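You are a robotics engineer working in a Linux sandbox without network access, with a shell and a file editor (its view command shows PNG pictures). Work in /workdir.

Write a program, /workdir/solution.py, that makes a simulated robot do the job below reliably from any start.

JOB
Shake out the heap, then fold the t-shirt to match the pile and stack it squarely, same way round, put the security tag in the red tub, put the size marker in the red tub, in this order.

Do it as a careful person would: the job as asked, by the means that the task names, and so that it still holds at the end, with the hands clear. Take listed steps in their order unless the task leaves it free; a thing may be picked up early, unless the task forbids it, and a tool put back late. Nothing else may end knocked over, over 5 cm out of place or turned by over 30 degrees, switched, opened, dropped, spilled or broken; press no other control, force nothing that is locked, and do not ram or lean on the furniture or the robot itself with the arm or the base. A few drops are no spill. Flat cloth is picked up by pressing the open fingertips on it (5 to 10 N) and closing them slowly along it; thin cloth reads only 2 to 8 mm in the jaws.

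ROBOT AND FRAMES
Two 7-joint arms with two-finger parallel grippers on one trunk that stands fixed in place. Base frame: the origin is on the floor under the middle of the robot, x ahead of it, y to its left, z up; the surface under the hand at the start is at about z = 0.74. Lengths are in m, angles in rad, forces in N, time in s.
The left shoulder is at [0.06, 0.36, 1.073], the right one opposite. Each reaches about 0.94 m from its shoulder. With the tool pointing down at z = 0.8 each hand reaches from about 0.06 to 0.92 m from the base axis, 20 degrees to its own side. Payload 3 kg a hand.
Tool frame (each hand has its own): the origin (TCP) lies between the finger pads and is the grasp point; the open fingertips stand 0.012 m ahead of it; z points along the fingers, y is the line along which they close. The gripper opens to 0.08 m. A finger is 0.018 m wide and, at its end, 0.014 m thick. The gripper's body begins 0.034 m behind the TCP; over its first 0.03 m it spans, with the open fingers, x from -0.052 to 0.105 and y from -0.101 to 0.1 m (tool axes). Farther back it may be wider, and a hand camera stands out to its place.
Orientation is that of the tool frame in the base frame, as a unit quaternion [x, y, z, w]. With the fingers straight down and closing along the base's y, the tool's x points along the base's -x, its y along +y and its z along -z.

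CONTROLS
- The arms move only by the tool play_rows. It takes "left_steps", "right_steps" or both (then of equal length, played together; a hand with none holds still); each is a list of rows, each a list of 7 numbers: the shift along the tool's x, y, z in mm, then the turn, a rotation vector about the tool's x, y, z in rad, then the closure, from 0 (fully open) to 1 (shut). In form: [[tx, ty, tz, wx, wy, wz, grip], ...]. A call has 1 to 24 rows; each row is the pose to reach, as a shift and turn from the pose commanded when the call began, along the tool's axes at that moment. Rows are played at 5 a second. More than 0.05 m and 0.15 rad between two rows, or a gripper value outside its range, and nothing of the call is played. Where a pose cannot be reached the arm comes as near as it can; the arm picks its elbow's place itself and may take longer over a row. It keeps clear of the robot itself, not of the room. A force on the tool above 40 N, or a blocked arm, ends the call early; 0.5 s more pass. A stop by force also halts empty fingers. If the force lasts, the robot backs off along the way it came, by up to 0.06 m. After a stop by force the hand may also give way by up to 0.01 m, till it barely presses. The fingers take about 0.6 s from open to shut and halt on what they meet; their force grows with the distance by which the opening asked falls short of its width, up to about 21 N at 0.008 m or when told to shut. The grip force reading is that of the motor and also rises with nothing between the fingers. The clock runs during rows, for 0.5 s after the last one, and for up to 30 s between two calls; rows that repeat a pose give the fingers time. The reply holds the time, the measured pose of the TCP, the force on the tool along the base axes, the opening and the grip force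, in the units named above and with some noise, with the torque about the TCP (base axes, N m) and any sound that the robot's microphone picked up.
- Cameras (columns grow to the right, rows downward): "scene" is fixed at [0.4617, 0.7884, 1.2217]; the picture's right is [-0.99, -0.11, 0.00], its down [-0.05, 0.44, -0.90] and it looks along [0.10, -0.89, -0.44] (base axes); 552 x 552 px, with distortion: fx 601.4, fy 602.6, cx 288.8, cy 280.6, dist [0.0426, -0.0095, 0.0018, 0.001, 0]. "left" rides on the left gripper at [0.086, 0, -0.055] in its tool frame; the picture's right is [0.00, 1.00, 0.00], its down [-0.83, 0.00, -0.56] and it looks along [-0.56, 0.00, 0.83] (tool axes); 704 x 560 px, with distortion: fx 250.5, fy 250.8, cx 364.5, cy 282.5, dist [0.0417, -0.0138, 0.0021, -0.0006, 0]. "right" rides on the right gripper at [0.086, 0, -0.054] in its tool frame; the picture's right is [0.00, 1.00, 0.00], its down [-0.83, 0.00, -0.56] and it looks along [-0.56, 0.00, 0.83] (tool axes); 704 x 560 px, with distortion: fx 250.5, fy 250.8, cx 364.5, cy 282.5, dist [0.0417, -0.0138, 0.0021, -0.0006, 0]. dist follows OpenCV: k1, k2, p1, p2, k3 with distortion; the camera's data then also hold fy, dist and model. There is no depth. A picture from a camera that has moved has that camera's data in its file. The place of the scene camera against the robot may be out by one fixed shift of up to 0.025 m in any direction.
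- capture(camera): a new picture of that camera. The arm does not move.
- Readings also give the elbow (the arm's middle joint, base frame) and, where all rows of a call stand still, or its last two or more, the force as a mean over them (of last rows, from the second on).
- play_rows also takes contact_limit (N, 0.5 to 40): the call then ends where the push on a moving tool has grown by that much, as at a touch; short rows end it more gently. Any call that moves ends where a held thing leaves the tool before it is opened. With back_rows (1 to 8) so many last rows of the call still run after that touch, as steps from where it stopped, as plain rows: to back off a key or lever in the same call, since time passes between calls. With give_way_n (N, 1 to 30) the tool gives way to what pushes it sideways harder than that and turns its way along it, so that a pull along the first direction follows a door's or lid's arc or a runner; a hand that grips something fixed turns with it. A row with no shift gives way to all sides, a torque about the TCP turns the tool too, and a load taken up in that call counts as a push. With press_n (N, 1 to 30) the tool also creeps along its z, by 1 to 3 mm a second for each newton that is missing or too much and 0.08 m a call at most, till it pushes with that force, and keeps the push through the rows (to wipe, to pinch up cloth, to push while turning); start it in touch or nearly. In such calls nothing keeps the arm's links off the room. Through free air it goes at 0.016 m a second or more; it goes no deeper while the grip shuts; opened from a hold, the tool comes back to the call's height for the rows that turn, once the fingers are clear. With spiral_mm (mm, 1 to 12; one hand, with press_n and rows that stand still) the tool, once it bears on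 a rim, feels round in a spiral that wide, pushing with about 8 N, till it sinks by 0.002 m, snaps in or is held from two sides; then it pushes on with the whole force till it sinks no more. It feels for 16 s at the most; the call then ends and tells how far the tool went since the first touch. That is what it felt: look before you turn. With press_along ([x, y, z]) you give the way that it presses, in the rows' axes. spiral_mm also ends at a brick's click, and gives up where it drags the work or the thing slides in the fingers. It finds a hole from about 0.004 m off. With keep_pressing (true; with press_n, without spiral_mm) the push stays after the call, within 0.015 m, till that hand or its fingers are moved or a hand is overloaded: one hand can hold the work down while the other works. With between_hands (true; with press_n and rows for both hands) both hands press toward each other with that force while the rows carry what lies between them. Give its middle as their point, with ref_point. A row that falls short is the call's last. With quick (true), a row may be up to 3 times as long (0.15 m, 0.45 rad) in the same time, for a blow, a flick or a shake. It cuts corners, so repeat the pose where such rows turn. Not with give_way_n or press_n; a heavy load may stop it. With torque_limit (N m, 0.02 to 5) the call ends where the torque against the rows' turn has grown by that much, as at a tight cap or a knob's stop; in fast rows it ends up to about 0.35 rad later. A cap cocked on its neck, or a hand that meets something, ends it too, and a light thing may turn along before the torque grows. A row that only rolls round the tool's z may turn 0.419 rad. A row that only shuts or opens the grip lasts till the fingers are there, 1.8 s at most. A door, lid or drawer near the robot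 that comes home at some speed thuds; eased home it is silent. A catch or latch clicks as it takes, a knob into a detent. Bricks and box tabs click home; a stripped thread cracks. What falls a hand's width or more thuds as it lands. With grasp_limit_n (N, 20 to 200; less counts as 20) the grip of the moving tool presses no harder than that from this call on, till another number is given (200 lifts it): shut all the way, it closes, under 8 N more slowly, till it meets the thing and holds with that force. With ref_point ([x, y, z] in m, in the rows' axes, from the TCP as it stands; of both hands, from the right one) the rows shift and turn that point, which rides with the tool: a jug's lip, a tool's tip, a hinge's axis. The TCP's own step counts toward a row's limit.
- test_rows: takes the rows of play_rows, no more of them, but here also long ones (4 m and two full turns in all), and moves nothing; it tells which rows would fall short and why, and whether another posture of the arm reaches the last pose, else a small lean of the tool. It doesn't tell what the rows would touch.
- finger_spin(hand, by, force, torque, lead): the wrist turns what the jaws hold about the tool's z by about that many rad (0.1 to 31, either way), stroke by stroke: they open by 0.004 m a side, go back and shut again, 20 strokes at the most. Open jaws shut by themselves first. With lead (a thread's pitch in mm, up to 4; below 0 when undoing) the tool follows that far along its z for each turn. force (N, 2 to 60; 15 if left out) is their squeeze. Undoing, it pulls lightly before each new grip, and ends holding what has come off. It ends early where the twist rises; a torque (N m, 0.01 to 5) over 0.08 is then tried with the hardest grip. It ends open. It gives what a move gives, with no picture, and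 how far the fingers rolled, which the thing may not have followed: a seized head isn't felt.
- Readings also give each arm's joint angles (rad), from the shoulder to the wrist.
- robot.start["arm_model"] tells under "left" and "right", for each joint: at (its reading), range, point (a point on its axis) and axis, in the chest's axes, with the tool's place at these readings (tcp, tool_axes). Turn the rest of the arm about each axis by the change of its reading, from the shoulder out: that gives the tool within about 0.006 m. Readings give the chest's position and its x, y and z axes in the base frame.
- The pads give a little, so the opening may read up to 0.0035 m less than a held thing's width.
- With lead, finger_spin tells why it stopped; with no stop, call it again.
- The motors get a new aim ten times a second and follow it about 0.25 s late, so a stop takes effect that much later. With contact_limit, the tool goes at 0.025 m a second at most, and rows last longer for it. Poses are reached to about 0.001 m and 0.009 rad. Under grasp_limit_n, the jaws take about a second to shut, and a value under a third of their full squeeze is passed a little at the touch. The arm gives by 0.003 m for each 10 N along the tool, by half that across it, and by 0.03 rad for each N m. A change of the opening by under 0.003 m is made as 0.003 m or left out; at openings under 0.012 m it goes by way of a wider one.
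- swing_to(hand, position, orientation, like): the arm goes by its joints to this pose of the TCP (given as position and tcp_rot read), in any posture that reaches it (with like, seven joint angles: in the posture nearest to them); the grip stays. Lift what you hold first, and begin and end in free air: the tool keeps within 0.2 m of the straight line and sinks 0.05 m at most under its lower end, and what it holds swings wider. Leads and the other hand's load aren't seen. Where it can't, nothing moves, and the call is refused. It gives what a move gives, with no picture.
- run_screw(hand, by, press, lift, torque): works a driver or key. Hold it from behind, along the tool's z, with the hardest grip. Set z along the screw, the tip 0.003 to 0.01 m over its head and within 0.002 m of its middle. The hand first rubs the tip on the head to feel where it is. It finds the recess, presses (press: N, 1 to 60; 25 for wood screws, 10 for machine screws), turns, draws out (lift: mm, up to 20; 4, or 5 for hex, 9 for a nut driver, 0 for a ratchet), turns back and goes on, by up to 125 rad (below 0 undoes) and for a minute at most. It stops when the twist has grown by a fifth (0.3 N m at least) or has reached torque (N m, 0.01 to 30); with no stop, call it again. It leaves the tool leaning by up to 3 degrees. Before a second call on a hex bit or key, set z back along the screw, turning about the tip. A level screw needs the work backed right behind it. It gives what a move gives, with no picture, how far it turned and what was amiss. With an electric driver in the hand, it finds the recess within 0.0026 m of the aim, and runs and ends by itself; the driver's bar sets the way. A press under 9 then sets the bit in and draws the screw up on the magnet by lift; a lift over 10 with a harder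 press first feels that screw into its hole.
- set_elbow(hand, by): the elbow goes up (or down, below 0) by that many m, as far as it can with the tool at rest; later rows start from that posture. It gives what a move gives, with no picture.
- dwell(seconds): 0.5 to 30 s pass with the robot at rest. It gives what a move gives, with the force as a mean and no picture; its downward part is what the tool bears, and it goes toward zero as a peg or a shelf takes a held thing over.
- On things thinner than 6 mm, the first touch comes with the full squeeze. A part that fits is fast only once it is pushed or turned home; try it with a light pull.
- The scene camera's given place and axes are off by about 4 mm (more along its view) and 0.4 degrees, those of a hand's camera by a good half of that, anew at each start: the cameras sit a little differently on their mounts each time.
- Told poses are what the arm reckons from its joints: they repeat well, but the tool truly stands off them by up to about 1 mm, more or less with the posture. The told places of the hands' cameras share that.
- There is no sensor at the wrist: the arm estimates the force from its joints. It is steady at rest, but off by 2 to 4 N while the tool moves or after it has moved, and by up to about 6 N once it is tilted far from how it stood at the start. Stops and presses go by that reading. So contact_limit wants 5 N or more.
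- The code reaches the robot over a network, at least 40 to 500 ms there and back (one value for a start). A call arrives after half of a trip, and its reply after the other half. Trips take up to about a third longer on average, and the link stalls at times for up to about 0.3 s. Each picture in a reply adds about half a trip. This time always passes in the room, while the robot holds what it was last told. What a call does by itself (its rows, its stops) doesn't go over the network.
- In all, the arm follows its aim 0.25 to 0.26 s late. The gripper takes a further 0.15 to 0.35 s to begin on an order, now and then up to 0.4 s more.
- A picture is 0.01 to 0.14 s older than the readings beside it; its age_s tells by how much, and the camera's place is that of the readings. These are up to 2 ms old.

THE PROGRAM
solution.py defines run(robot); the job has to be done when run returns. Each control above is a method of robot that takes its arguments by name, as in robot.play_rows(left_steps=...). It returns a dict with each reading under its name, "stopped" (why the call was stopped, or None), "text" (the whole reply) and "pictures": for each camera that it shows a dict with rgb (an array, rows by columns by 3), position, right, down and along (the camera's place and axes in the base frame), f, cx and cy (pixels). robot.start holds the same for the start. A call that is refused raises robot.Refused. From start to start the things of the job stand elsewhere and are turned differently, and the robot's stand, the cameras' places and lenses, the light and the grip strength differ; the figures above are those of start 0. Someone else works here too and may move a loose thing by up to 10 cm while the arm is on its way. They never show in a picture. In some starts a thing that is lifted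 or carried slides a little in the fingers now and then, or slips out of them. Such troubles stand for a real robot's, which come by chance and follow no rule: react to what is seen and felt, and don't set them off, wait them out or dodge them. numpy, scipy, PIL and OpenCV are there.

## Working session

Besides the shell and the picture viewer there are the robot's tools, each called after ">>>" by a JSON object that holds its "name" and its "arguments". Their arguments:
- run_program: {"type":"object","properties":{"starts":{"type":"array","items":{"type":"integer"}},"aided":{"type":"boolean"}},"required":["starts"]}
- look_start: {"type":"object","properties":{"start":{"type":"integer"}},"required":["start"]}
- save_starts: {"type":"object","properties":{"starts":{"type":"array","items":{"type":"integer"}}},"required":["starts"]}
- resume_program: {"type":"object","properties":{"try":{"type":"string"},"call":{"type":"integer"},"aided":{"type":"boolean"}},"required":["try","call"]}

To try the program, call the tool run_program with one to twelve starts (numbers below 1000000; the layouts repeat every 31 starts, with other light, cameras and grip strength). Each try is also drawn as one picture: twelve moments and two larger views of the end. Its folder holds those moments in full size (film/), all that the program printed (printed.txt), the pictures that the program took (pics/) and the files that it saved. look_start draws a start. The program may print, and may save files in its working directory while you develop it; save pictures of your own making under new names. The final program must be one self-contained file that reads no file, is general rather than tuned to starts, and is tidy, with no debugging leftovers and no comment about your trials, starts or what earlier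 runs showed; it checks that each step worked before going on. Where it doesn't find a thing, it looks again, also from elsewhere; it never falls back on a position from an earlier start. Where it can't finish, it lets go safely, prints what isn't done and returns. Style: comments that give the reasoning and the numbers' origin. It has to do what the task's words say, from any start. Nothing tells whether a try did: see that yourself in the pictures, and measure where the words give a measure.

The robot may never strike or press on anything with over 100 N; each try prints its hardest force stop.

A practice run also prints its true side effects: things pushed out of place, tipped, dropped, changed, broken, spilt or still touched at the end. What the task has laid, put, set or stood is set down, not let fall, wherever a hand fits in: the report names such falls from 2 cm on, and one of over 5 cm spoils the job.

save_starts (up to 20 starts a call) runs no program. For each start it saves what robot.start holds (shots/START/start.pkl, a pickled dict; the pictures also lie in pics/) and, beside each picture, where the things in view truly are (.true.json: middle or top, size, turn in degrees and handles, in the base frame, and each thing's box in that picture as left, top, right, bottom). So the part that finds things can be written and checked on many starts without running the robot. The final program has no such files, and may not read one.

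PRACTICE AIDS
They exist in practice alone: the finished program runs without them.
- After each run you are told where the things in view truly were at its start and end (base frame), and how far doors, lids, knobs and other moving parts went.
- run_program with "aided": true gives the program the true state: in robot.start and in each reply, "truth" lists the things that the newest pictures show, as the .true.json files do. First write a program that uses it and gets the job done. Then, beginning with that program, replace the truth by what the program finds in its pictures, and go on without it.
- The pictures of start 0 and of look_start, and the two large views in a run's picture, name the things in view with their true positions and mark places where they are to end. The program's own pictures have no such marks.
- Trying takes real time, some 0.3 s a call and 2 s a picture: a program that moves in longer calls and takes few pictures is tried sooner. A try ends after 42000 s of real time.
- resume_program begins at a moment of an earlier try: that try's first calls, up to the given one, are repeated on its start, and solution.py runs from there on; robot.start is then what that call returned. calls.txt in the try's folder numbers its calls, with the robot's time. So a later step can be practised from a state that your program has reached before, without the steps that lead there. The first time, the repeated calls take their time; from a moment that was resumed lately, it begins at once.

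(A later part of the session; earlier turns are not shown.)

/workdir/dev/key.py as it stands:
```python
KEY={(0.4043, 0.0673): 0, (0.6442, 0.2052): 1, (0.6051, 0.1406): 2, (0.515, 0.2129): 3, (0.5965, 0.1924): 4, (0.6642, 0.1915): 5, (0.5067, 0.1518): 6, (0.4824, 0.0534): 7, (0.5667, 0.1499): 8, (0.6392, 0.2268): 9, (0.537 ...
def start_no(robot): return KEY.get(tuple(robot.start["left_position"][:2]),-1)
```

```bash
cd /workdir && ls && cat dev/core.py
```

```text
dev
pics
runs
shots
solution.py
start0
import numpy as np
import cv2
from scipy.spatial.transform import Rotation

TABLE_Z = 0.74
SHOULDER = {"left": np.array([0.06, 0.36, 1.073]), "right": np.array([0.06, -0.36, 1.073])}
FINGERS_DOWN = np.diag([-1.0, 1.0, -1.0])
OPEN, SHUT = 0.0, 1.0


class Mishap(Exception):
    pass


def turn(vector):
    return Rotation.from_rotvec(vector).as_matrix()


def heading(angle):
    return np.array([np.cos(angle), np.sin(angle)])


def bearing(vector):
    return np.arctan2(vector[1], vector[0])


def unit(vector):
    return vector / np.linalg.norm(vector)


def at(xy, z):
    return np.array([xy[0], xy[1], z])


def tool(yaw=0.0, lean=0.0):
    return turn([0, 0, yaw]) @ turn([0, -lean, 0]) @ FINGERS_DOWN


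def wrist_span(hand, position, rot):
    flange = position - 0.207 * rot[:, 2] - SHOULDER[hand]
    along = flange @ rot[:, 2]
    return np.hypot(np.linalg.norm(flange - along * rot[:, 2]) - 0.088, along)


def reaching(hand, position, rot, most=1.0):
    out = unit((position - SHOULDER[hand])[:2])
    for lean in np.arange(0, most + 1e-6, 0.05):
        leaned = turn(lean * np.array([out[1], -out[0], 0])) @ rot
        if wrist_span(hand, position, leaned) < 0.70:
            break
    return leaned


class Arms:
    def __init__(self, robot):
        self.robot = robot
        self.state = dict(robot.start)
        self.grip = {h: float(np.clip(1 - self.gap(h) / 0.08, 0, 1)) for h in SHOULDER}

    def position(self, hand):
        return np.array(self.state[hand + "_position"], float)

    def rotation(self, hand):
        return Rotation.from_quat(self.state[hand + "_tcp_rot"]).as_matrix()

    def gap(self, hand):
        return self.state[hand + "_finger_gap"]

    def force(self, hand):
        return np.array(self.state[hand + "_contact_force"], float)

    def look(self, camera):
        reply = self.robot.capture(camera=camera)
        self.state.update(reply)
        return reply["pictures"][camera]

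    def subdivided(self, poses, scale):
        """The same tracks with rows put in wherever a step is longer than a row may be."""
        last = {h: (self.position(h), self.rotation(h)) for h in poses}
        tracks = {h: [] for h in poses}
        for row in zip(*poses.values()):
            spins = {h: Rotation.from_matrix(last[h][1].T @ r).as_rotvec() for h, (_, r, _) in zip(poses, row)}
            parts = max(int(np.ceil(max(np.linalg.norm(p - last[h][0]) / 0.0495, np.linalg.norm(spins[h]) / 0.145,
                                        1e-6) / scale)) for h, (p, _, _) in zip(poses, row))
            for hand, (p, r, g) in zip(poses, row):
                p0, r0 = last[hand]
                tracks[hand] += [(p0 + (p - p0) * k / parts, r0 @ turn(spins[hand] * k / parts), g)
                                 for k in range(1, parts + 1)]
                last[hand] = (p, r)
        return tracks

    def play(self, poses, may_stop=False, **options):
        poses = self.subdivided(poses, 3 if options.get("quick") else 1)
        count = len(next(iter(poses.values())))
        for first in range(0, count, 24):
            steps = {}
            for hand, track in poses.items():
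                p0, r0 = self.position(hand), self.rotation(hand)
                part = track[first:first + 24]
                steps[hand + "_steps"] = [
                    [*map(float, 1000 * r0.T @ (p - p0)),
                     *map(float, Rotation.from_matrix(r0.T @ r).as_rotvec()), float(g)]
                    for p, r, g in part]
                self.grip[hand] = part[-1][2]
            try:
                self.state.update(self.robot.play_rows(**steps, **options))
            except self.robot.Refused as refusal:
                raise Mishap(f"move refused: {refusal}")
            if self.state["stopped"]:
                if may_stop:
                    return
                raise Mishap(self.state["stopped"])
            for hand, track in poses.items():
                p, r, _ = track[first:first + 24][-1]
                askew = Rotation.from_matrix(r.T @ self.rotation(hand)).magnitude()
                if "press_n" not in options and (np.linalg.norm(p - self.position(hand)) > 0.025 or askew > 0.2):
                    raise Mishap(f"the {hand} hand fell short")

    def move(self, step=0.045, **routes):
        """routes: hand=[(position, rotation, grip[, step]), ...]"""
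        now = {h: (self.position(h), self.rotation(h), self.grip[h]) for h in routes}
        tracks = {h: [] for h in routes}
        quick = False
        for leg in zip(*routes.values()):
            goals, rows = {}, 1
            for hand, stop in zip(routes, leg):
                p, r, g, pace = (list(stop) + [None] * 4)[:4]
                p0, r0, g0 = now[hand]
                p = p0 if p is None else np.asarray(p, float)
                r = r0 if r is None else r
                pace = pace or step
                quick |= pace > 0.048
                spin = Rotation.from_matrix(r0.T @ r).as_rotvec()
                goals[hand] = (p, r, g0 if g is None else g, spin)
                rows = max(rows, int(np.ceil(np.linalg.norm(p - p0) / pace)),
                           int(np.ceil(np.linalg.norm(spin) / max(0.13, 2.9 * pace))))
            for hand, (p, r, g, spin) in goals.items():
                p0, r0, _ = now[hand]
                tracks[hand] += [(p0 + (p - p0) * k / rows, r0 @ turn(spin * k / rows), g)
                                 for k in range(1, rows + 1)]
                now[hand] = (p, r, g)
        self.play(tracks, **({"quick": True} if quick else {}))


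def project(picture, points):
    offset = np.asarray(points, float) - picture["position"]
    depth = offset @ picture["along"]
    x = offset @ picture["right"] / np.maximum(depth, 1e-3)
    y = offset @ picture["down"] / np.maximum(depth, 1e-3)
    k1, k2, p1, p2, k3 = picture["dist"]
    r2 = np.minimum(x * x + y * y, 3.6)
    radial = 1 + k1 * r2 + k2 * r2 ** 2 + k3 * r2 ** 3
    u = picture["f"] * (x * radial + 2 * p1 * x * y + p2 * (r2 + 2 * x * x)) + picture["cx"]
    v = picture["fy"] * (y * radial + p1 * (r2 + 2 * y * y) + 2 * p2 * x * y) + picture["cy"]
    return np.where(((depth > 0.01) & (r2 < 3.6))[..., None], np.stack([u, v], -1), -1e4)


class TopView:
    def __init__(self, picture, x=(0.36, 1.0), y=(-0.2, 1.15), z=TABLE_Z + 0.004, cell=0.002):
        self.cell, self.origin = cell, np.array([x[0], y[0]])
        gx, gy = np.meshgrid(np.arange(*x, cell), np.arange(*y, cell), indexing="ij")
        self.xy = np.stack([gx, gy], -1)
        uv = project(picture, np.stack([gx, gy, np.full_like(gx, z)], -1)).astype(np.float32)
        self.rgb = cv2.remap(picture["rgb"], uv[..., 0], uv[..., 1], cv2.INTER_LINEAR)

    def blue(self):
        f = cv2.GaussianBlur(self.rgb.astype(np.float32), (0, 0), 0.7)
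        return ((f[..., 2] - f[..., 0]) / (f[..., 2] + f[..., 0] + 20) > 0.03) & (f[..., 2] > 1.08 * f[..., 1])
```

```bash
cd /workdir && cat dev/hooks.py dev/mk.sh dev/lib7.py dev/lay.py
```

```text
# ---- development hooks (not part of the final program) ----
import pickle as _pk, time as _tm, builtins as _bi
_T0=_tm.time(); _NOW={'t':0.0,'n':0}
def log(*a):
    with open('log.txt','a') as f: _bi.print(f"[{_NOW['t']:6.1f}s c{_NOW['n']} r{_tm.time()-_T0:.0f}]",*a,file=f)
class _Spy:
    def __init__(s,robot): s._r=robot; s.start=robot.start; s.Refused=robot.Refused; s._k=0; s.truth=robot.start.get('truth')
    def __getattr__(s,name):
        fn=getattr(s._r,name)
        def call(**kw):
            r=fn(**kw); _NOW['t']=r.get('time',_NOW['t']); _NOW['n']+=1
            if name=='capture':
                s._k+=1; cam=kw['camera']; s.truth=r.get('truth')
                _pk.dump(dict(r['pictures'][cam],truth=r.get('truth'),state={k:v for k,v in r.items() if k not in('pictures','truth','text')}),open(f'p{s._k:02d}_{cam}.pkl','wb'))
                t=[t for t in (s.truth or []) if t['name']=='blue t-shirt']
                log('picture',s._k,cam,*([f"open {t[0]['lies_open']} top {t[0]['top_z']}"] if t else []))
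            elif name=='play_rows':
                o={k:v for k,v in kw.items() if not k.endswith('_steps')}
                with open('moves.txt','a') as f:
                    _bi.print(_NOW['n'],r['time'],o,*[f"| {h[0]} n{len(kw[h+'_steps'])} {r[h+'_position']} gap {r[h+'_finger_gap']} F {r[h+'_contact_force']} q {r[h+'_joint angles']}" for h in('left','right') if h+'_steps' in kw],file=f)
                    extra=[l for l in r['text'].split('\n') if not l.startswith(('left_','right_','time','chest')) and 'allow a turn' not in l]
                    if extra: _bi.print('     ',extra,file=f)
                if r['stopped']: log('STOP',r['stopped'][:110])
            return r
        return call
    def thing(s,name):
        t=[t for t in (s.truth or []) if t['name']==name and 'centre' in t]
        return max(t,key=lambda t:t['centre'][2]) if t else None
_run=run
def run(robot):
    import traceback
    try: _run(_Spy(robot))
    except Exception: log(traceback.format_exc()); _bi.print('EXC',traceback.format_exc()[-250:])
#!/bin/bash
# mk.sh files... : concatenate into solution.py with the development hooks
cd /workdir; cat "$@" dev/key.py dev/hooks.py > solution.py; python3 -c "import solution"
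def left_yaw(xy,yaw,later=0.0):
    mid=bearing(np.asarray(xy)-SHOULDER['left'][:2])-0.78
    return min((yaw+k*np.pi for k in range(-3,4)),key=lambda y:max(abs(y-mid),abs(y+later+0.7)))
def wrap(x): return (x+np.pi)%(2*np.pi)-np.pi
def pinch(a,xy,yaw,width=0.045,top=0.775):
    g0=1-width/0.08; R=tool(yaw)
    if wrist_span('left',at(xy,0.755),R)>0.712:
        s=np.sign(heading(yaw)@(xy-SHOULDER['left'][:2])); R=tool(yaw,0.3*s)
    a.move(left=[(at(xy,0.85),R,g0,0.1),(at(xy,top),R,g0,0.045),(at(xy,top-0.012),R,g0,0.012)])
    if DRY: return 0.004
    p=a.position('left')
    a.play({'left':[(p,R,g0)]*2+[(p,R,1)]},press_n=7)
    log('pinched',a.position('left').round(3),a.gap('left'))
    if a.gap('left')<0.001: raise Mishap('empty')
    return a.gap('left')
def survey(a,y,x=0.65,z=1.15,lift=True):
    p=np.array([x,y,z])
    a.move(left=[(a.position('left')+[0,0,0.06],None,None,0.04)]*lift+[(p,reaching('left',p,tool(0,-0.25)),0,0.1)])
    return a.look('left')
def shirt_mask(pic,pt):
    v=TopView(pic); m=(v.blue()&(v.xy[...,0]<0.98)).astype(np.uint8)
    e=heading(np.radians(pt['yaw']+90)); n=np.array([-e[1],e[0]]); c=np.array(pt['centre'][:2])
    box=np.array([c+i*0.135*e+j*0.112*n for i in(-1,1) for j in(-1,1)]); cam=np.array(pic['position'])
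    top=cam[:2]+(box-cam[:2])*(cam[2]-0.744)/(cam[2]-0.785)
    cv2.fillConvexPoly(m,cv2.convexHull(((np.vstack([box,top])-v.origin)/v.cell)[:,::-1].astype(np.int32)),0)
    m=cv2.morphologyEx(m,cv2.MORPH_OPEN,np.ones((3,3),np.uint8))
    n,lab,st,_=cv2.connectedComponentsWithStats(m); k=1+st[1:,4].argmax()
    return v,lab==k
def outline(v,m):
    c=max(cv2.findContours(m.astype(np.uint8),cv2.RETR_EXTERNAL,cv2.CHAIN_APPROX_NONE)[0],key=len)[:,0,::-1]
    disk=cv2.getStructuringElement(cv2.MORPH_ELLIPSE,(51,51)).astype(np.float32)
    cover=cv2.filter2D(m.astype(np.float32),-1,disk/disk.sum(),borderType=cv2.BORDER_CONSTANT)
    return v.xy[c[:,0],c[:,1]],cover[c[:,0],c[:,1]]
def inward(P,t,r=0.05): return unit(P[np.linalg.norm(P-t,axis=1)<r].mean(0)-t)
def corners(robot):
    t=robot.thing('blue t-shirt'); return np.array(t['own_corners']+[t['neck']])[:,:2]
def what(robot,t):
    D=np.linalg.norm(corners(robot)-t,axis=1); o=np.argsort(D)
    return '/'.join(f"{['h0','h1','s2','s3','n'][k]}:{int(D[k]*100)}" for k in o[:3] if k==o[0] or D[k]<0.10)
def right_rot(p,lean):
    b=bearing(p-SHOULDER['right']); return tool(b+np.pi,-lean)
def shake(a,s,L):
    top=at(s,0.76+L+0.05); Rt=reaching('left',top,tool(-0.6))
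    a.move(left=[(a.position('left')+[0,0,0.15],None,None,0.05),(top,Rt,None,0.08)])
    a.play({'left':[(top+[0,0,dz],Rt,1) for dz in (-0.1,-0.1,0.02,0.02,-0.1,-0.1,0,0,0,0)]},quick=True)
    return top,Rt
def handover(a,top):
    H=np.array([0.55,0.36,1.02]); b=bearing(H-SHOULDER['right']); RL=tool(b-np.pi,0.9); RR=tool(b+np.pi,-1.1)
    G=H+RL[:,2]*0.018+[0,0,-0.016]+0.004*RR[:,2]; back=at(heading(b),0)
    a.move(left=[(top-[0,0,0.08],),(H,RL,None,0.05),(None,)],right=[(None,None,0.2),(G-0.2*back+[0,0,0.03],RR,None,0.1),(G-0.1*back,None,None,0.1)])
    a.move(right=[(G-0.04*back,),(G,None,None,0.02),(None,None,1)]); log('handover',a.gap('right'))
    if a.gap('right')<0.001 and not DRY: raise Mishap('handover missed')
    a.move(left=[(None,None,0.4)]); p=np.array([0.53,0.30,0.93]); s=np.array([0.63,0.62,1.12])
    a.move(left=[(H-0.07*RL[:,2],),([0.62,0.58,1.12],tool(-1.0),0,0.1),(s,tool(0,-0.25),0,0.1)],right=[(None,),(None,),(p,right_rot(p,0.85),None,0.03)])
def fold(a,p,q,height,z1=0.775,width=0.045,top=0.775,across=False):
    yaw=left_yaw(p,bearing(q-p)+across*np.pi/2); pinch(a,p,yaw,width,top); z0=a.position('left')[2]; n=max(6,int(np.linalg.norm(q-p)*1.4/0.035))
    arc=[at(p+(q-p)*(1-np.cos(s))/2,z0+(z1-z0)*s/np.pi+height*np.sin(s)) for s in np.linspace(0,np.pi,n+1)[1:]]
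    a.move(left=[(w,reaching('left',w,tool(yaw),0.3),1,0.047) for w in arc]+[(None,None,0.6)])
DRY=False
S0=np.array([0.70,0.29]); TT=heading(-0.35); DD=np.array([-TT[1],TT[0]])
def hold_pose(s,z,W,yawL):
    pr=at(S0-s*TT,z); pl=at(S0-s*TT+W*DD,z); lean=np.interp(z,[0.8,1.15],[0.7,1.15])
    return (pr,right_rot(pr,lean),1),(pl,reaching('left',pl,tool(yawL)),1)
def both(a,L,W,yawL):
    P=[hold_pose(s,max(z,0.88) if DRY else z,W,yawL) for s,z in L]; a.play({'right':[p[0] for p in P],'left':[p[1] for p in P]})
def lift_to(a,s,z,W,yawL):
    r,l=hold_pose(s,z,W,yawL); pr,pl=a.position('right'),a.position('left')
    a.move(right=[(at(pr,max(pr[2],0.9)),None,None,0.06),(*r,0.06)],left=[(at(pl,max(pl[2],0.9)),None,None,0.06),(*l,0.06)])
def tauten(a,W):
    p=a.position('left'); R=a.rotation('left'); n=int(min(24,(0.46-W)/0.005))
    if not DRY: a.play({'left':[(p+at(DD,0)*0.005*k,R,1) for k in range(1,n+1)]},may_stop=True,contact_limit=5)
    W2=np.linalg.norm(a.position('left')-a.position('right')); log('taut',round(W,3),round(W2,3),a.gap('left'),a.gap('right')); return W2-0.012
def path(s0,s1,z0,z1,n=14,k0=1,k1=None):
    return [(s0+(s1-s0)*k/n,z0+(z1-z0)*(k/n)**1.25) for k in range(k0,(k1 or n)+1)]
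def report(robot,txt):
    C=corners(robot); log(txt,'s',((S0-C)@TT).round(2).tolist(),'d',((C-S0)@DD).round(2).tolist())
```

```bash
cd /workdir && cat dev/f1.py dev/g1.py dev/r1.py dev/e7.py dev/dry.py
```

```text
def frame(robot):
    C=corners(robot); v=unit(C[4]-C[:2].mean(0)); u=np.array([v[1],-v[0]]); return C[:2].mean(0)-0.008*v,u,v
def slide(a,p,q,yaw,spin=0.0,force=4):
    R=tool(yaw); a.move(left=[(at(p,0.85),R,0,0.1),(at(p,0.775),R,0,0.045),(at(p,0.76),R,0,0.012)])
    z=a.position('left')[2]; n=int(max(np.linalg.norm(q-p)/0.015,abs(spin)/0.05))+1
    a.play({'left':[(at(p,z),R,0)]*3+[(at(p+(q-p)*k/n,z),tool(yaw+spin*k/n),0) for k in range(1,n+1)]},press_n=force)
    log('slid',a.position('left').round(3),a.force('left'))
def park(a):
    a.state.update(a.robot.swing_to(hand='right',position=[0.5,-0.25,1.05],orientation=[0,1,0,0],like=[0,0,0,2.2,0,0.95,0]))
def overhead(a,robot,pt,y=0.2):
    o,u,v=frame(robot); c=o+y*v; return shirt_mask(survey(a,c[1],c[0]+0.04,1.08),pt)
def side_folds(a,robot,pt,order,F=0.086):
    V,m=overhead(a,robot,pt); o,u,v=frame(robot)
    for sd,seq in zip((1,-1),order):
        for part in seq:
            O,cov=outline(V,m); U=sd*(O-o)@u; Vv=(O-o)@v
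            lo,hi={'U':(0.26,0.33),'L':(0.02,0.035),'M':(0.17,0.19)}[part]
            k=np.argmax(np.where((Vv>lo)&(Vv<hi),U,-1)); x,y=U[k]-0.014,Vv[k]; log(part,sd,round(U[k],3),round(y,3))
            if U[k]<F+0.025: continue
            fold(a,o+sd*x*u+y*v,o+sd*(2*F-x+0.01)*u+y*v,0.7*(x-F),z1=0.772,width=0.036)
            c=o+0.2*v; V,m=shirt_mask(survey(a,c[1],c[0]+0.04,1.08),pt)
    return o,u,v
def transfer(a,robot,pt,o,u,v):
    M=lambda x,y:o+x*u+y*v; pile=np.array(pt['centre'])
    fold(a,M(0,0.018),M(0,0.335),0.12,z1=0.785,width=0.045); survey(a,M(0,0.3)[1],M(0,0.3)[0]+0.03,1.02)
    tp=heading(np.radians(pt['yaw']+90)); later=wrap(bearing(tp)-bearing(-v)); q=M(0,0.205); yaw=left_yaw(q,bearing(v),later)
    pinch(a,q,yaw,0.05,0.79); R=tool(yaw+later); pc=pile[:2]
    a.move(left=[(at(q+0.04*v,0.86),),(at(q+0.15*v,0.97),),(at(q+0.15*v,1.03),),(at((q+pc)/2,1.03),tool(yaw+later/2)),(at(pc+0.11*tp,1.03),R),(None,),(None,)])
    a.look('right'); t=robot.thing('blue t-shirt'); log('hang',t and t['neck'],t and t['own_corners'])
    a.move(left=[(at(pc+0.11*tp,0.995),),(at(pc+0.03*tp,0.95),None,None,0.03),(at(pc-0.07*tp,0.85),None,None,0.03),(at(pc-0.095*tp,0.815),None,None,0.02),(None,None,0.45)])
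    survey(a,pc[1],pc[0]+0.03,1.05)
def two_pinch(a,pr,pl,yawL,width=0.045,lean=0.55):
    g0=1-width/0.08; RR=right_rot(at(pr,0),lean); RL=tool(yawL)
    a.move(left=[(a.position('left')+[0,0.05,0.0],),([0.5,0.7,1.0],RL,g0,0.1)])
    a.state.update(a.robot.swing_to(hand='right',position=[0.42,0.25,0.98],orientation=list(Rotation.from_matrix(RR).as_quat()),like=[1.0,0.6,0,1.8,-0.3,0.3,-2.7]))
    back=-RR[:,2]
    a.move(right=[(at(pr,0.752)+0.1*back,RR,g0,0.06),(at(pr,0.752)+0.025*back,),(at(pr,0.752)+0.012*back,None,None,0.012)])
    p=a.position('right'); a.play({'right':[(p,RR,g0)]*2+[(p,RR,1)]},press_n=7); log('right pinch',a.position('right').round(3),a.gap('right'),a.force('right'),a.state['right_joint angles'])
    a.move(left=[(at(pl,0.87),RL,g0,0.1),(at(pl,0.778),RL,g0,0.045),(at(pl,0.766),RL,g0,0.012)])
    p=a.position('left'); a.play({'left':[(p,RL,g0)]*2+[(p,RL,1)]},press_n=7); log('left pinch',a.position('left').round(3),a.gap('left'),a.force('left'))
class Pair:
    def __init__(s,a):
        s.a=a; r,l=a.position('right'),a.position('left'); s.W=np.linalg.norm((l-r)[:2]); s.h0=bearing(l-r)-np.pi/2; s.c=(l+r)[:2]/2
        s.RR,s.RL=a.rotation('right'),a.rotation('left')
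    def go(s,*stops):
        R=[];L=[]
        for c,z,h,pace,*g in stops:
            d=heading(h+np.pi/2)*s.W/2; T=turn([0,0,h-s.h0]); g=g[0] if g else None
            R.append((at(c-d,z),T@s.RR,g,pace)); L.append((at(c+d,z),T@s.RL,g,pace))
        s.a.move(right=R,left=L)
def z_lay(a,robot,pt,v):
    P=Pair(a); h=np.radians(pt['yaw']+90); tp=heading(h); pc=np.array(pt['centre'][:2]); top=0.782
    P.go((P.c,0.79,P.h0,0.02),(P.c+[0.03,-0.04],0.95,P.h0,0.04),(P.c+[0.08,-0.08],1.19,P.h0,0.04),(pc+0.10*tp,1.20,h,0.03),*[(pc+0.10*tp,1.20,h,0.03)]*4)
    if not DRY: a.look('scene'); a.look('left'); t=robot.thing('blue t-shirt'); log('hang',t and t['neck'],t and t['own_corners'])
    P.go((pc+0.10*tp,1.165,h,0.02),(pc+0.03*tp,1.12,h,0.03),(pc-0.11*tp,0.99,h,0.03))
    if not DRY: a.look('left'); a.look('right')
    P.go((pc-0.04*tp,0.96,h,0.03),(pc+0.04*tp,0.89,h,0.03),(pc+0.09*tp,0.825,h,0.025),(pc+0.09*tp,0.825,h,0.025,0.5))
    P.go((pc+0.105*tp,0.83,h,0.02),(pc+0.12*tp,0.93,h,0.04))
    a.move(right=[(a.position('right')+[-0.05,-0.15,0.05],)]); park(a)
    survey(a,pc[1],pc[0]+0.03,1.05)
PT=dict(centre=[0.567,0.143,0.771],yaw=-88.0)
def run(robot):
    a=Arms(robot); a.grip={'left':1,'right':1}
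    W=np.linalg.norm(a.position('left')-a.position('right'))-0.012; RL=a.rotation('left'); yawL=bearing(-RL[:,0])
    lift_to(a,0.40,1.1,W,yawL); both(a,[(0.40,1.05)]*2+path(0.40,0.02,1.05,0.80),W,yawL)
    a.move(left=[(a.position('left')-[0,0,0.025],),(None,None,0.45)],right=[(a.position('right')-[0,0,0.01],),(None,None,0.3)])
    a.move(right=[(a.position('right')+[-0.02,-0.04,0.12],)]); park(a)
    survey(a,0.47,0.6); o,u,v=frame(robot); p=o+0.06*v
    slide(a,p,p+[0.05,0.07],bearing(-v),0.1)
    survey(a,0.5,0.65,1.08)
    o,u,v=side_folds(a,robot,PT,['UL','LU'])
    transfer(a,robot,PT,o,u,v)
def left_yaw(xy,yaw,later=0.0):
    mid=bearing(np.asarray(xy)-SHOULDER['left'][:2])-0.78
    return min((yaw+k*np.pi for k in range(-3,4)),key=lambda y:max(abs(y-mid),abs(y+later+0.7)))
def wrap(x): return (x+np.pi)%(2*np.pi)-np.pi
def pinch(a,xy,yaw,width=0.045,top=0.775):
    g0=1-width/0.08; R=tool(yaw)
    if wrist_span('left',at(xy,0.755),R)>0.712:
        s=np.sign(heading(yaw)@(xy-SHOULDER['left'][:2])); R=tool(yaw,0.3*s)
    a.move(left=[(at(xy,0.85),R,g0,0.1),(at(xy,top),R,g0,0.045),(at(xy,top-0.012),R,g0,0.012)])
    if DRY: return 0.004
    p=a.position('left')
    a.play({'left':[(p,R,g0)]*2+[(p,R,1)]},press_n=7)
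    log('pinched',a.position('left').round(3),a.gap('left'))
    if a.gap('left')<0.001: raise Mishap('empty')
    return a.gap('left')
def survey(a,y,x=0.65,z=1.15,lift=True):
    p=np.array([x,y,z])
    a.move(left=[(a.position('left')+[0,0,0.06],None,None,0.04)]*lift+[(p,reaching('left',p,tool(0,-0.25)),0,0.1)])
    return a.look('left')
def shirt_mask(pic,pt):
    v=TopView(pic); m=(v.blue()&(v.xy[...,0]<0.98)).astype(np.uint8)
    e=heading(np.radians(pt['yaw']+90)); n=np.array([-e[1],e[0]]); c=np.array(pt['centre'][:2])
    box=np.array([c+i*0.135*e+j*0.112*n for i in(-1,1) for j in(-1,1)]); cam=np.array(pic['position'])
    top=cam[:2]+(box-cam[:2])*(cam[2]-0.744)/(cam[2]-0.785)
    cv2.fillConvexPoly(m,cv2.convexHull(((np.vstack([box,top])-v.origin)/v.cell)[:,::-1].astype(np.int32)),0)
    m=cv2.morphologyEx(m,cv2.MORPH_OPEN,np.ones((3,3),np.uint8))
    n,lab,st,_=cv2.connectedComponentsWithStats(m); k=1+st[1:,4].argmax()
    return v,lab==k
def outline(v,m):
    c=max(cv2.findContours(m.astype(np.uint8),cv2.RETR_EXTERNAL,cv2.CHAIN_APPROX_NONE)[0],key=len)[:,0,::-1]
    disk=cv2.getStructuringElement(cv2.MORPH_ELLIPSE,(51,51)).astype(np.float32)
    cover=cv2.filter2D(m.astype(np.float32),-1,disk/disk.sum(),borderType=cv2.BORDER_CONSTANT)
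    return v.xy[c[:,0],c[:,1]],cover[c[:,0],c[:,1]]
def inward(P,t,r=0.05): return unit(P[np.linalg.norm(P-t,axis=1)<r].mean(0)-t)
def corners(robot):
    t=robot.thing('blue t-shirt'); return np.array(t['own_corners']+[t['neck']])[:,:2]
def what(robot,t):
    D=np.linalg.norm(corners(robot)-t,axis=1); o=np.argsort(D)
    return '/'.join(f"{['h0','h1','s2','s3','n'][k]}:{int(D[k]*100)}" for k in o[:3] if k==o[0] or D[k]<0.10)
def right_rot(p,lean):
    b=bearing(p-SHOULDER['right']); return tool(b+np.pi,-lean)
def shake(a,s,L):
    top=at(s,0.76+L+0.05); Rt=reaching('left',top,tool(-0.6))
    a.move(left=[(a.position('left')+[0,0,0.15],None,None,0.05),(top,Rt,None,0.08)])
    a.play({'left':[(top+[0,0,dz],Rt,1) for dz in (-0.1,-0.1,0.02,0.02,-0.1,-0.1,0,0,0,0)]},quick=True)
    return top,Rt
def handover(a,top):
    H=np.array([0.55,0.36,1.02]); b=bearing(H-SHOULDER['right']); RL=tool(b-np.pi,0.9); RR=tool(b+np.pi,-1.1)
    G=H+RL[:,2]*0.018+[0,0,-0.016]+0.004*RR[:,2]; back=at(heading(b),0)
    a.move(left=[(top-[0,0,0.08],),(H,RL,None,0.05),(None,)],right=[(None,None,0.2),(G-0.2*back+[0,0,0.03],RR,None,0.1),(G-0.1*back,None,None,0.1)])
    a.move(right=[(G-0.04*back,),(G,None,None,0.02),(None,None,1)]); log('handover',a.gap('right'))
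    if a.gap('right')<0.001 and not DRY: raise Mishap('handover missed')
    a.move(left=[(None,None,0.4)]); p=np.array([0.53,0.30,0.93]); s=np.array([0.63,0.62,1.12])
    a.move(left=[(H-0.07*RL[:,2],),([0.62,0.58,1.12],tool(-1.0),0,0.1),(s,tool(0,-0.25),0,0.1)],right=[(None,),(None,),(p,right_rot(p,0.85),None,0.03)])
def spread_lay(a,robot,E,t,W,hang,yawL,kind):
    d=np.array([-t[1],t[0]])
    smax=max(s for s in np.arange(0,0.4,0.01) if np.linalg.norm(E+s*t-SHOULDER['right'][:2])<0.89)
    zt=0.74+hang+0.05; s0=smax-0.3 if kind in(1,2) else smax
    def pose(s,z,W):
        pr=at(E+s*t,z); pl=at(E+s*t+W*d,z); lean=np.interp(z,[0.8,1.15],[0.6,1.1])
        return (pr,right_rot(at(E+0.15*t,1),lean),1),(pl,reaching('left',at(E+s*t+W*d,z+0.05),tool(yawL)),1)
    r,l=pose(max(smax-0.3,-0.03),zt,W-0.02); pr,pl=a.position('right'),a.position('left')
    a.move(right=[(at(pr,max(pr[2],0.9)),None,None,0.06),(*r,0.06)],left=[(at(pl,0.9),None,None,0.06),(*l,0.06)])
    p=a.position('left'); R=a.rotation('left'); n=int(min(24,(0.46-W+0.02)/0.005))
    if not DRY: a.play({'left':[(p+at(d,0)*0.005*k,R,1) for k in range(1,n+1)]},may_stop=True,contact_limit=5)
    W2=np.linalg.norm(a.position('left')-a.position('right')); log('taut',round(W,3),round(W2,3),a.gap('left'),a.gap('right')); W=W2-0.012
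    s0=max(smax-0.29,-0.08); sm=(s0+smax)/2
    down=[(smax,zt-0.11),(smax,zt-0.24),(smax-0.02,max(zt-0.35,0.83))]
    L={0:[(s0,zt),(s0+(smax-s0)/3,zt),(s0+(smax-s0)*2/3,zt),(smax,zt)]+[(smax,zt)]*5+[(smax,zt-0.07)],
       1:[(s0,zt)]*3+[(sm,zt),(smax,zt)]+down,
       2:[(s0,zt)]*3+[(sm,zt),(smax,zt),(smax,zt)]+down}[kind]
    s,z=L[-1]; n=int(np.ceil(np.hypot(s,z-0.8)/0.05))
    P=[pose(s_,max(z_,0.88) if DRY else z_,W) for s_,z_ in L+[(s*(1-k/n),z+(0.8-z)*k/n) for k in range(1,n+1)]]
    a.play({'right':[p[0] for p in P],'left':[p[1] for p in P]},quick=True)
    if not DRY: a.move(left=[(a.position('left')-[0,0,0.03],),(None,None,0.45)])
    log('laid kind',kind,'smax',round(smax,2))
    return E+W*d
def fold(a,p,q,height,z1=0.775,width=0.045,top=0.775,across=False):
    yaw=left_yaw(p,bearing(q-p)+across*np.pi/2); pinch(a,p,yaw,width,top); z0=a.position('left')[2]; n=max(6,int(np.linalg.norm(q-p)*1.4/0.035))
    arc=[at(p+(q-p)*(1-np.cos(s))/2,z0+(z1-z0)*s/np.pi+height*np.sin(s)) for s in np.linspace(0,np.pi,n+1)[1:]]
    a.move(left=[(w,reaching('left',w,tool(yaw),0.3),1,0.047) for w in arc]+[(None,None,0.6)])
def unfold(a,robot,no,pt,c):
    pile=np.array(pt['centre']); y0=pile[1]+0.2; s=np.array([0.58,y0]); d=unit(np.array([0.15,1.0]))
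    a.move(left=[(at(c,0.9),tool(),0.3,0.1),(at(c,0.812),None,None,0.03),(None,None,1)],right=[([0.45,-0.2,1.1],tool(0,0.3)@turn([0,0,-1.5]),0.2,0.14),(None,),(None,)]); L=0.33
    for i in range(3):
        top,Rt=shake(a,s,L); e=at(s+d*(L+0.03),0.77)
        a.move(left=[(top-[0,0,0.08],Rt),(e+[0,-0.03,0],reaching('left',e,tool(-0.6)),None,0.06),(e,),(None,None,0.35)])
        v,m=shirt_mask(survey(a,y0+0.27),pt); P=v.xy[m]; O,cov=outline(v,m)
        if i==0: t=O[np.argmin(cov+(np.linalg.norm(O-e[:2],axis=1)<0.1))]
        else: t=O[np.argmax(np.linalg.norm(O-e[:2],axis=1)-0.1*cov)]
        u=inward(P,t); log('cycle',i,what(robot,t)); gap=pinch(a,t+0.014*u,left_yaw(t,bearing(u)),0.04); L=0.47
        if i>0 and np.linalg.norm(corners(robot)[:2]-t,axis=1).min()<0.04 and gap<0.005: break
    top,_=shake(a,np.array([0.58,0.68]),0.47); handover(a,top)
    v,m=shirt_mask(a.look('left'),pt); P=v.xy[m]; O,cov=outline(v,m); r=a.position('right')[:2]
    t=O[np.argmax(np.where(O[:,1]>0.4,np.linalg.norm(O-r,axis=1)-0.1*cov,-1))]; u=inward(P,t); log('T',what(robot,t))
    E=np.array([0.46,float(np.clip(pile[1]+0.2,0.28,0.40))]); tt=heading(-0.25); dd=np.array([-tt[1],tt[0]])
    later=wrap(bearing(-dd)-bearing(u)); yaw=left_yaw(t,bearing(u),later); pinch(a,t+0.014*u,yaw,0.04)
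    X=spread_lay(a,robot,E,tt,0.36,0.31,yaw+later,1)
    for k in range(3):
        v,m=shirt_mask(survey(a,E[1]+0.2),pt); P=v.xy[m]; O,cov=outline(v,m); C=corners(robot); op=robot.thing('blue t-shirt')['lies_open']
        if op>0.7 and k==2: break
        if op>0.7:
            A=np.linalg.norm(C-E,axis=1).argmin()
            if A<2 and np.linalg.norm(C[1-A]-X)<0.1: break
            t=O[np.linalg.norm(O-C[1-A if A<2 else 3-A],axis=1).argmin()]
        else: t=O[np.argmax((O-E)@tt-0.1*cov)]
        e=unit(t-E); n=np.array([-e[1],e[0]]); later=wrap(bearing(dd)-bearing(e)); log('X',what(robot,t),'R',what(robot,E))
        q=t+0.02*inward(P,t); yaw=left_yaw(q,bearing(n),later); pinch(a,q,yaw,0.04)
        X=spread_lay(a,robot,E,tt,np.linalg.norm(q-E)-0.01,0.39,yaw+later,(no+k)%3)
    a.move(right=[(None,None,0.3)]); a.move(right=[(a.position('right')+[-0.02,-0.04,0.06],),([0.45,-0.2,1.05],None,None,0.1)])
    survey(a,E[1]+0.17)
def folding(a,robot,no,pt):
    C=corners(robot); pile=np.array(pt['centre'])
    v=unit(C[4]-C[:2].mean(0)); u=np.array([-v[1],v[0]]); o=C[4]-0.385*v; M=lambda x,y:o+x*u+y*v
    var=no%4; F=0.088
    for sd in (1,-1):
        for (x,y) in [[(0.185,0.275),(0.143,0.025)],[(0.143,0.025),(0.185,0.275)],[(0.135,0.19)],[(0.135,0.32),(0.14,0.06)]][var]:
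            fold(a,M(sd*x,y),M(sd*(2*F-x+0.008),y),0.7*(x-F),width=0.04); survey(a,M(0,0.2)[1],M(0,0.2)[0]+0.03,1.05)
    fold(a,M(0,0.02),M(0,0.35),0.12,z1=0.785,width=0.05); survey(a,M(0,0.3)[1],M(0,0.3)[0]+0.03,1.02)
    tp=heading(np.radians(pt['yaw']+90)); later=wrap(bearing(-tp)-bearing(v)); q=M(0,0.205); yaw=left_yaw(q,bearing(v),later)
    pinch(a,q,yaw,0.06,0.79); R=tool(yaw+later); pc=pile[:2]
    a.move(left=[(at(q+0.08*v,0.9),),(at(q+0.1*v,1.03),),(at((q+pc)/2,1.03),tool(yaw+later/2)),(at(pc+0.13*tp,1.03),R),(None,),(None,),(at(pc+0.12*tp,0.99),),(at(pc+0.0*tp,0.93),None,None,0.03),(at(pc-0.08*tp,0.84),None,None,0.03),(at(pc-0.1*tp,0.815),None,None,0.02),(None,None,0.45)])
    survey(a,pc[1],pc[0]+0.03,1.05)
DRY=False
def run(robot):
    a=Arms(robot); no=start_no(robot)
    c=np.array(robot.thing('blue t-shirt')['centre']); pt=robot.thing('folded blue t-shirt')
    unfold(a,robot,no,pt,c)
    if robot.thing('blue t-shirt')['lies_open']<0.75: log('not flat'); return
    folding(a,robot,no,pt)
DRY=True
def run(robot):
    a=Arms(robot); pt=robot.thing('folded blue t-shirt'); park(a)
    two_pinch(a,np.array([0.45,0.42]),np.array([0.46,0.56]),-np.pi/2)
    z_lay(a,robot,pt,None)
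```

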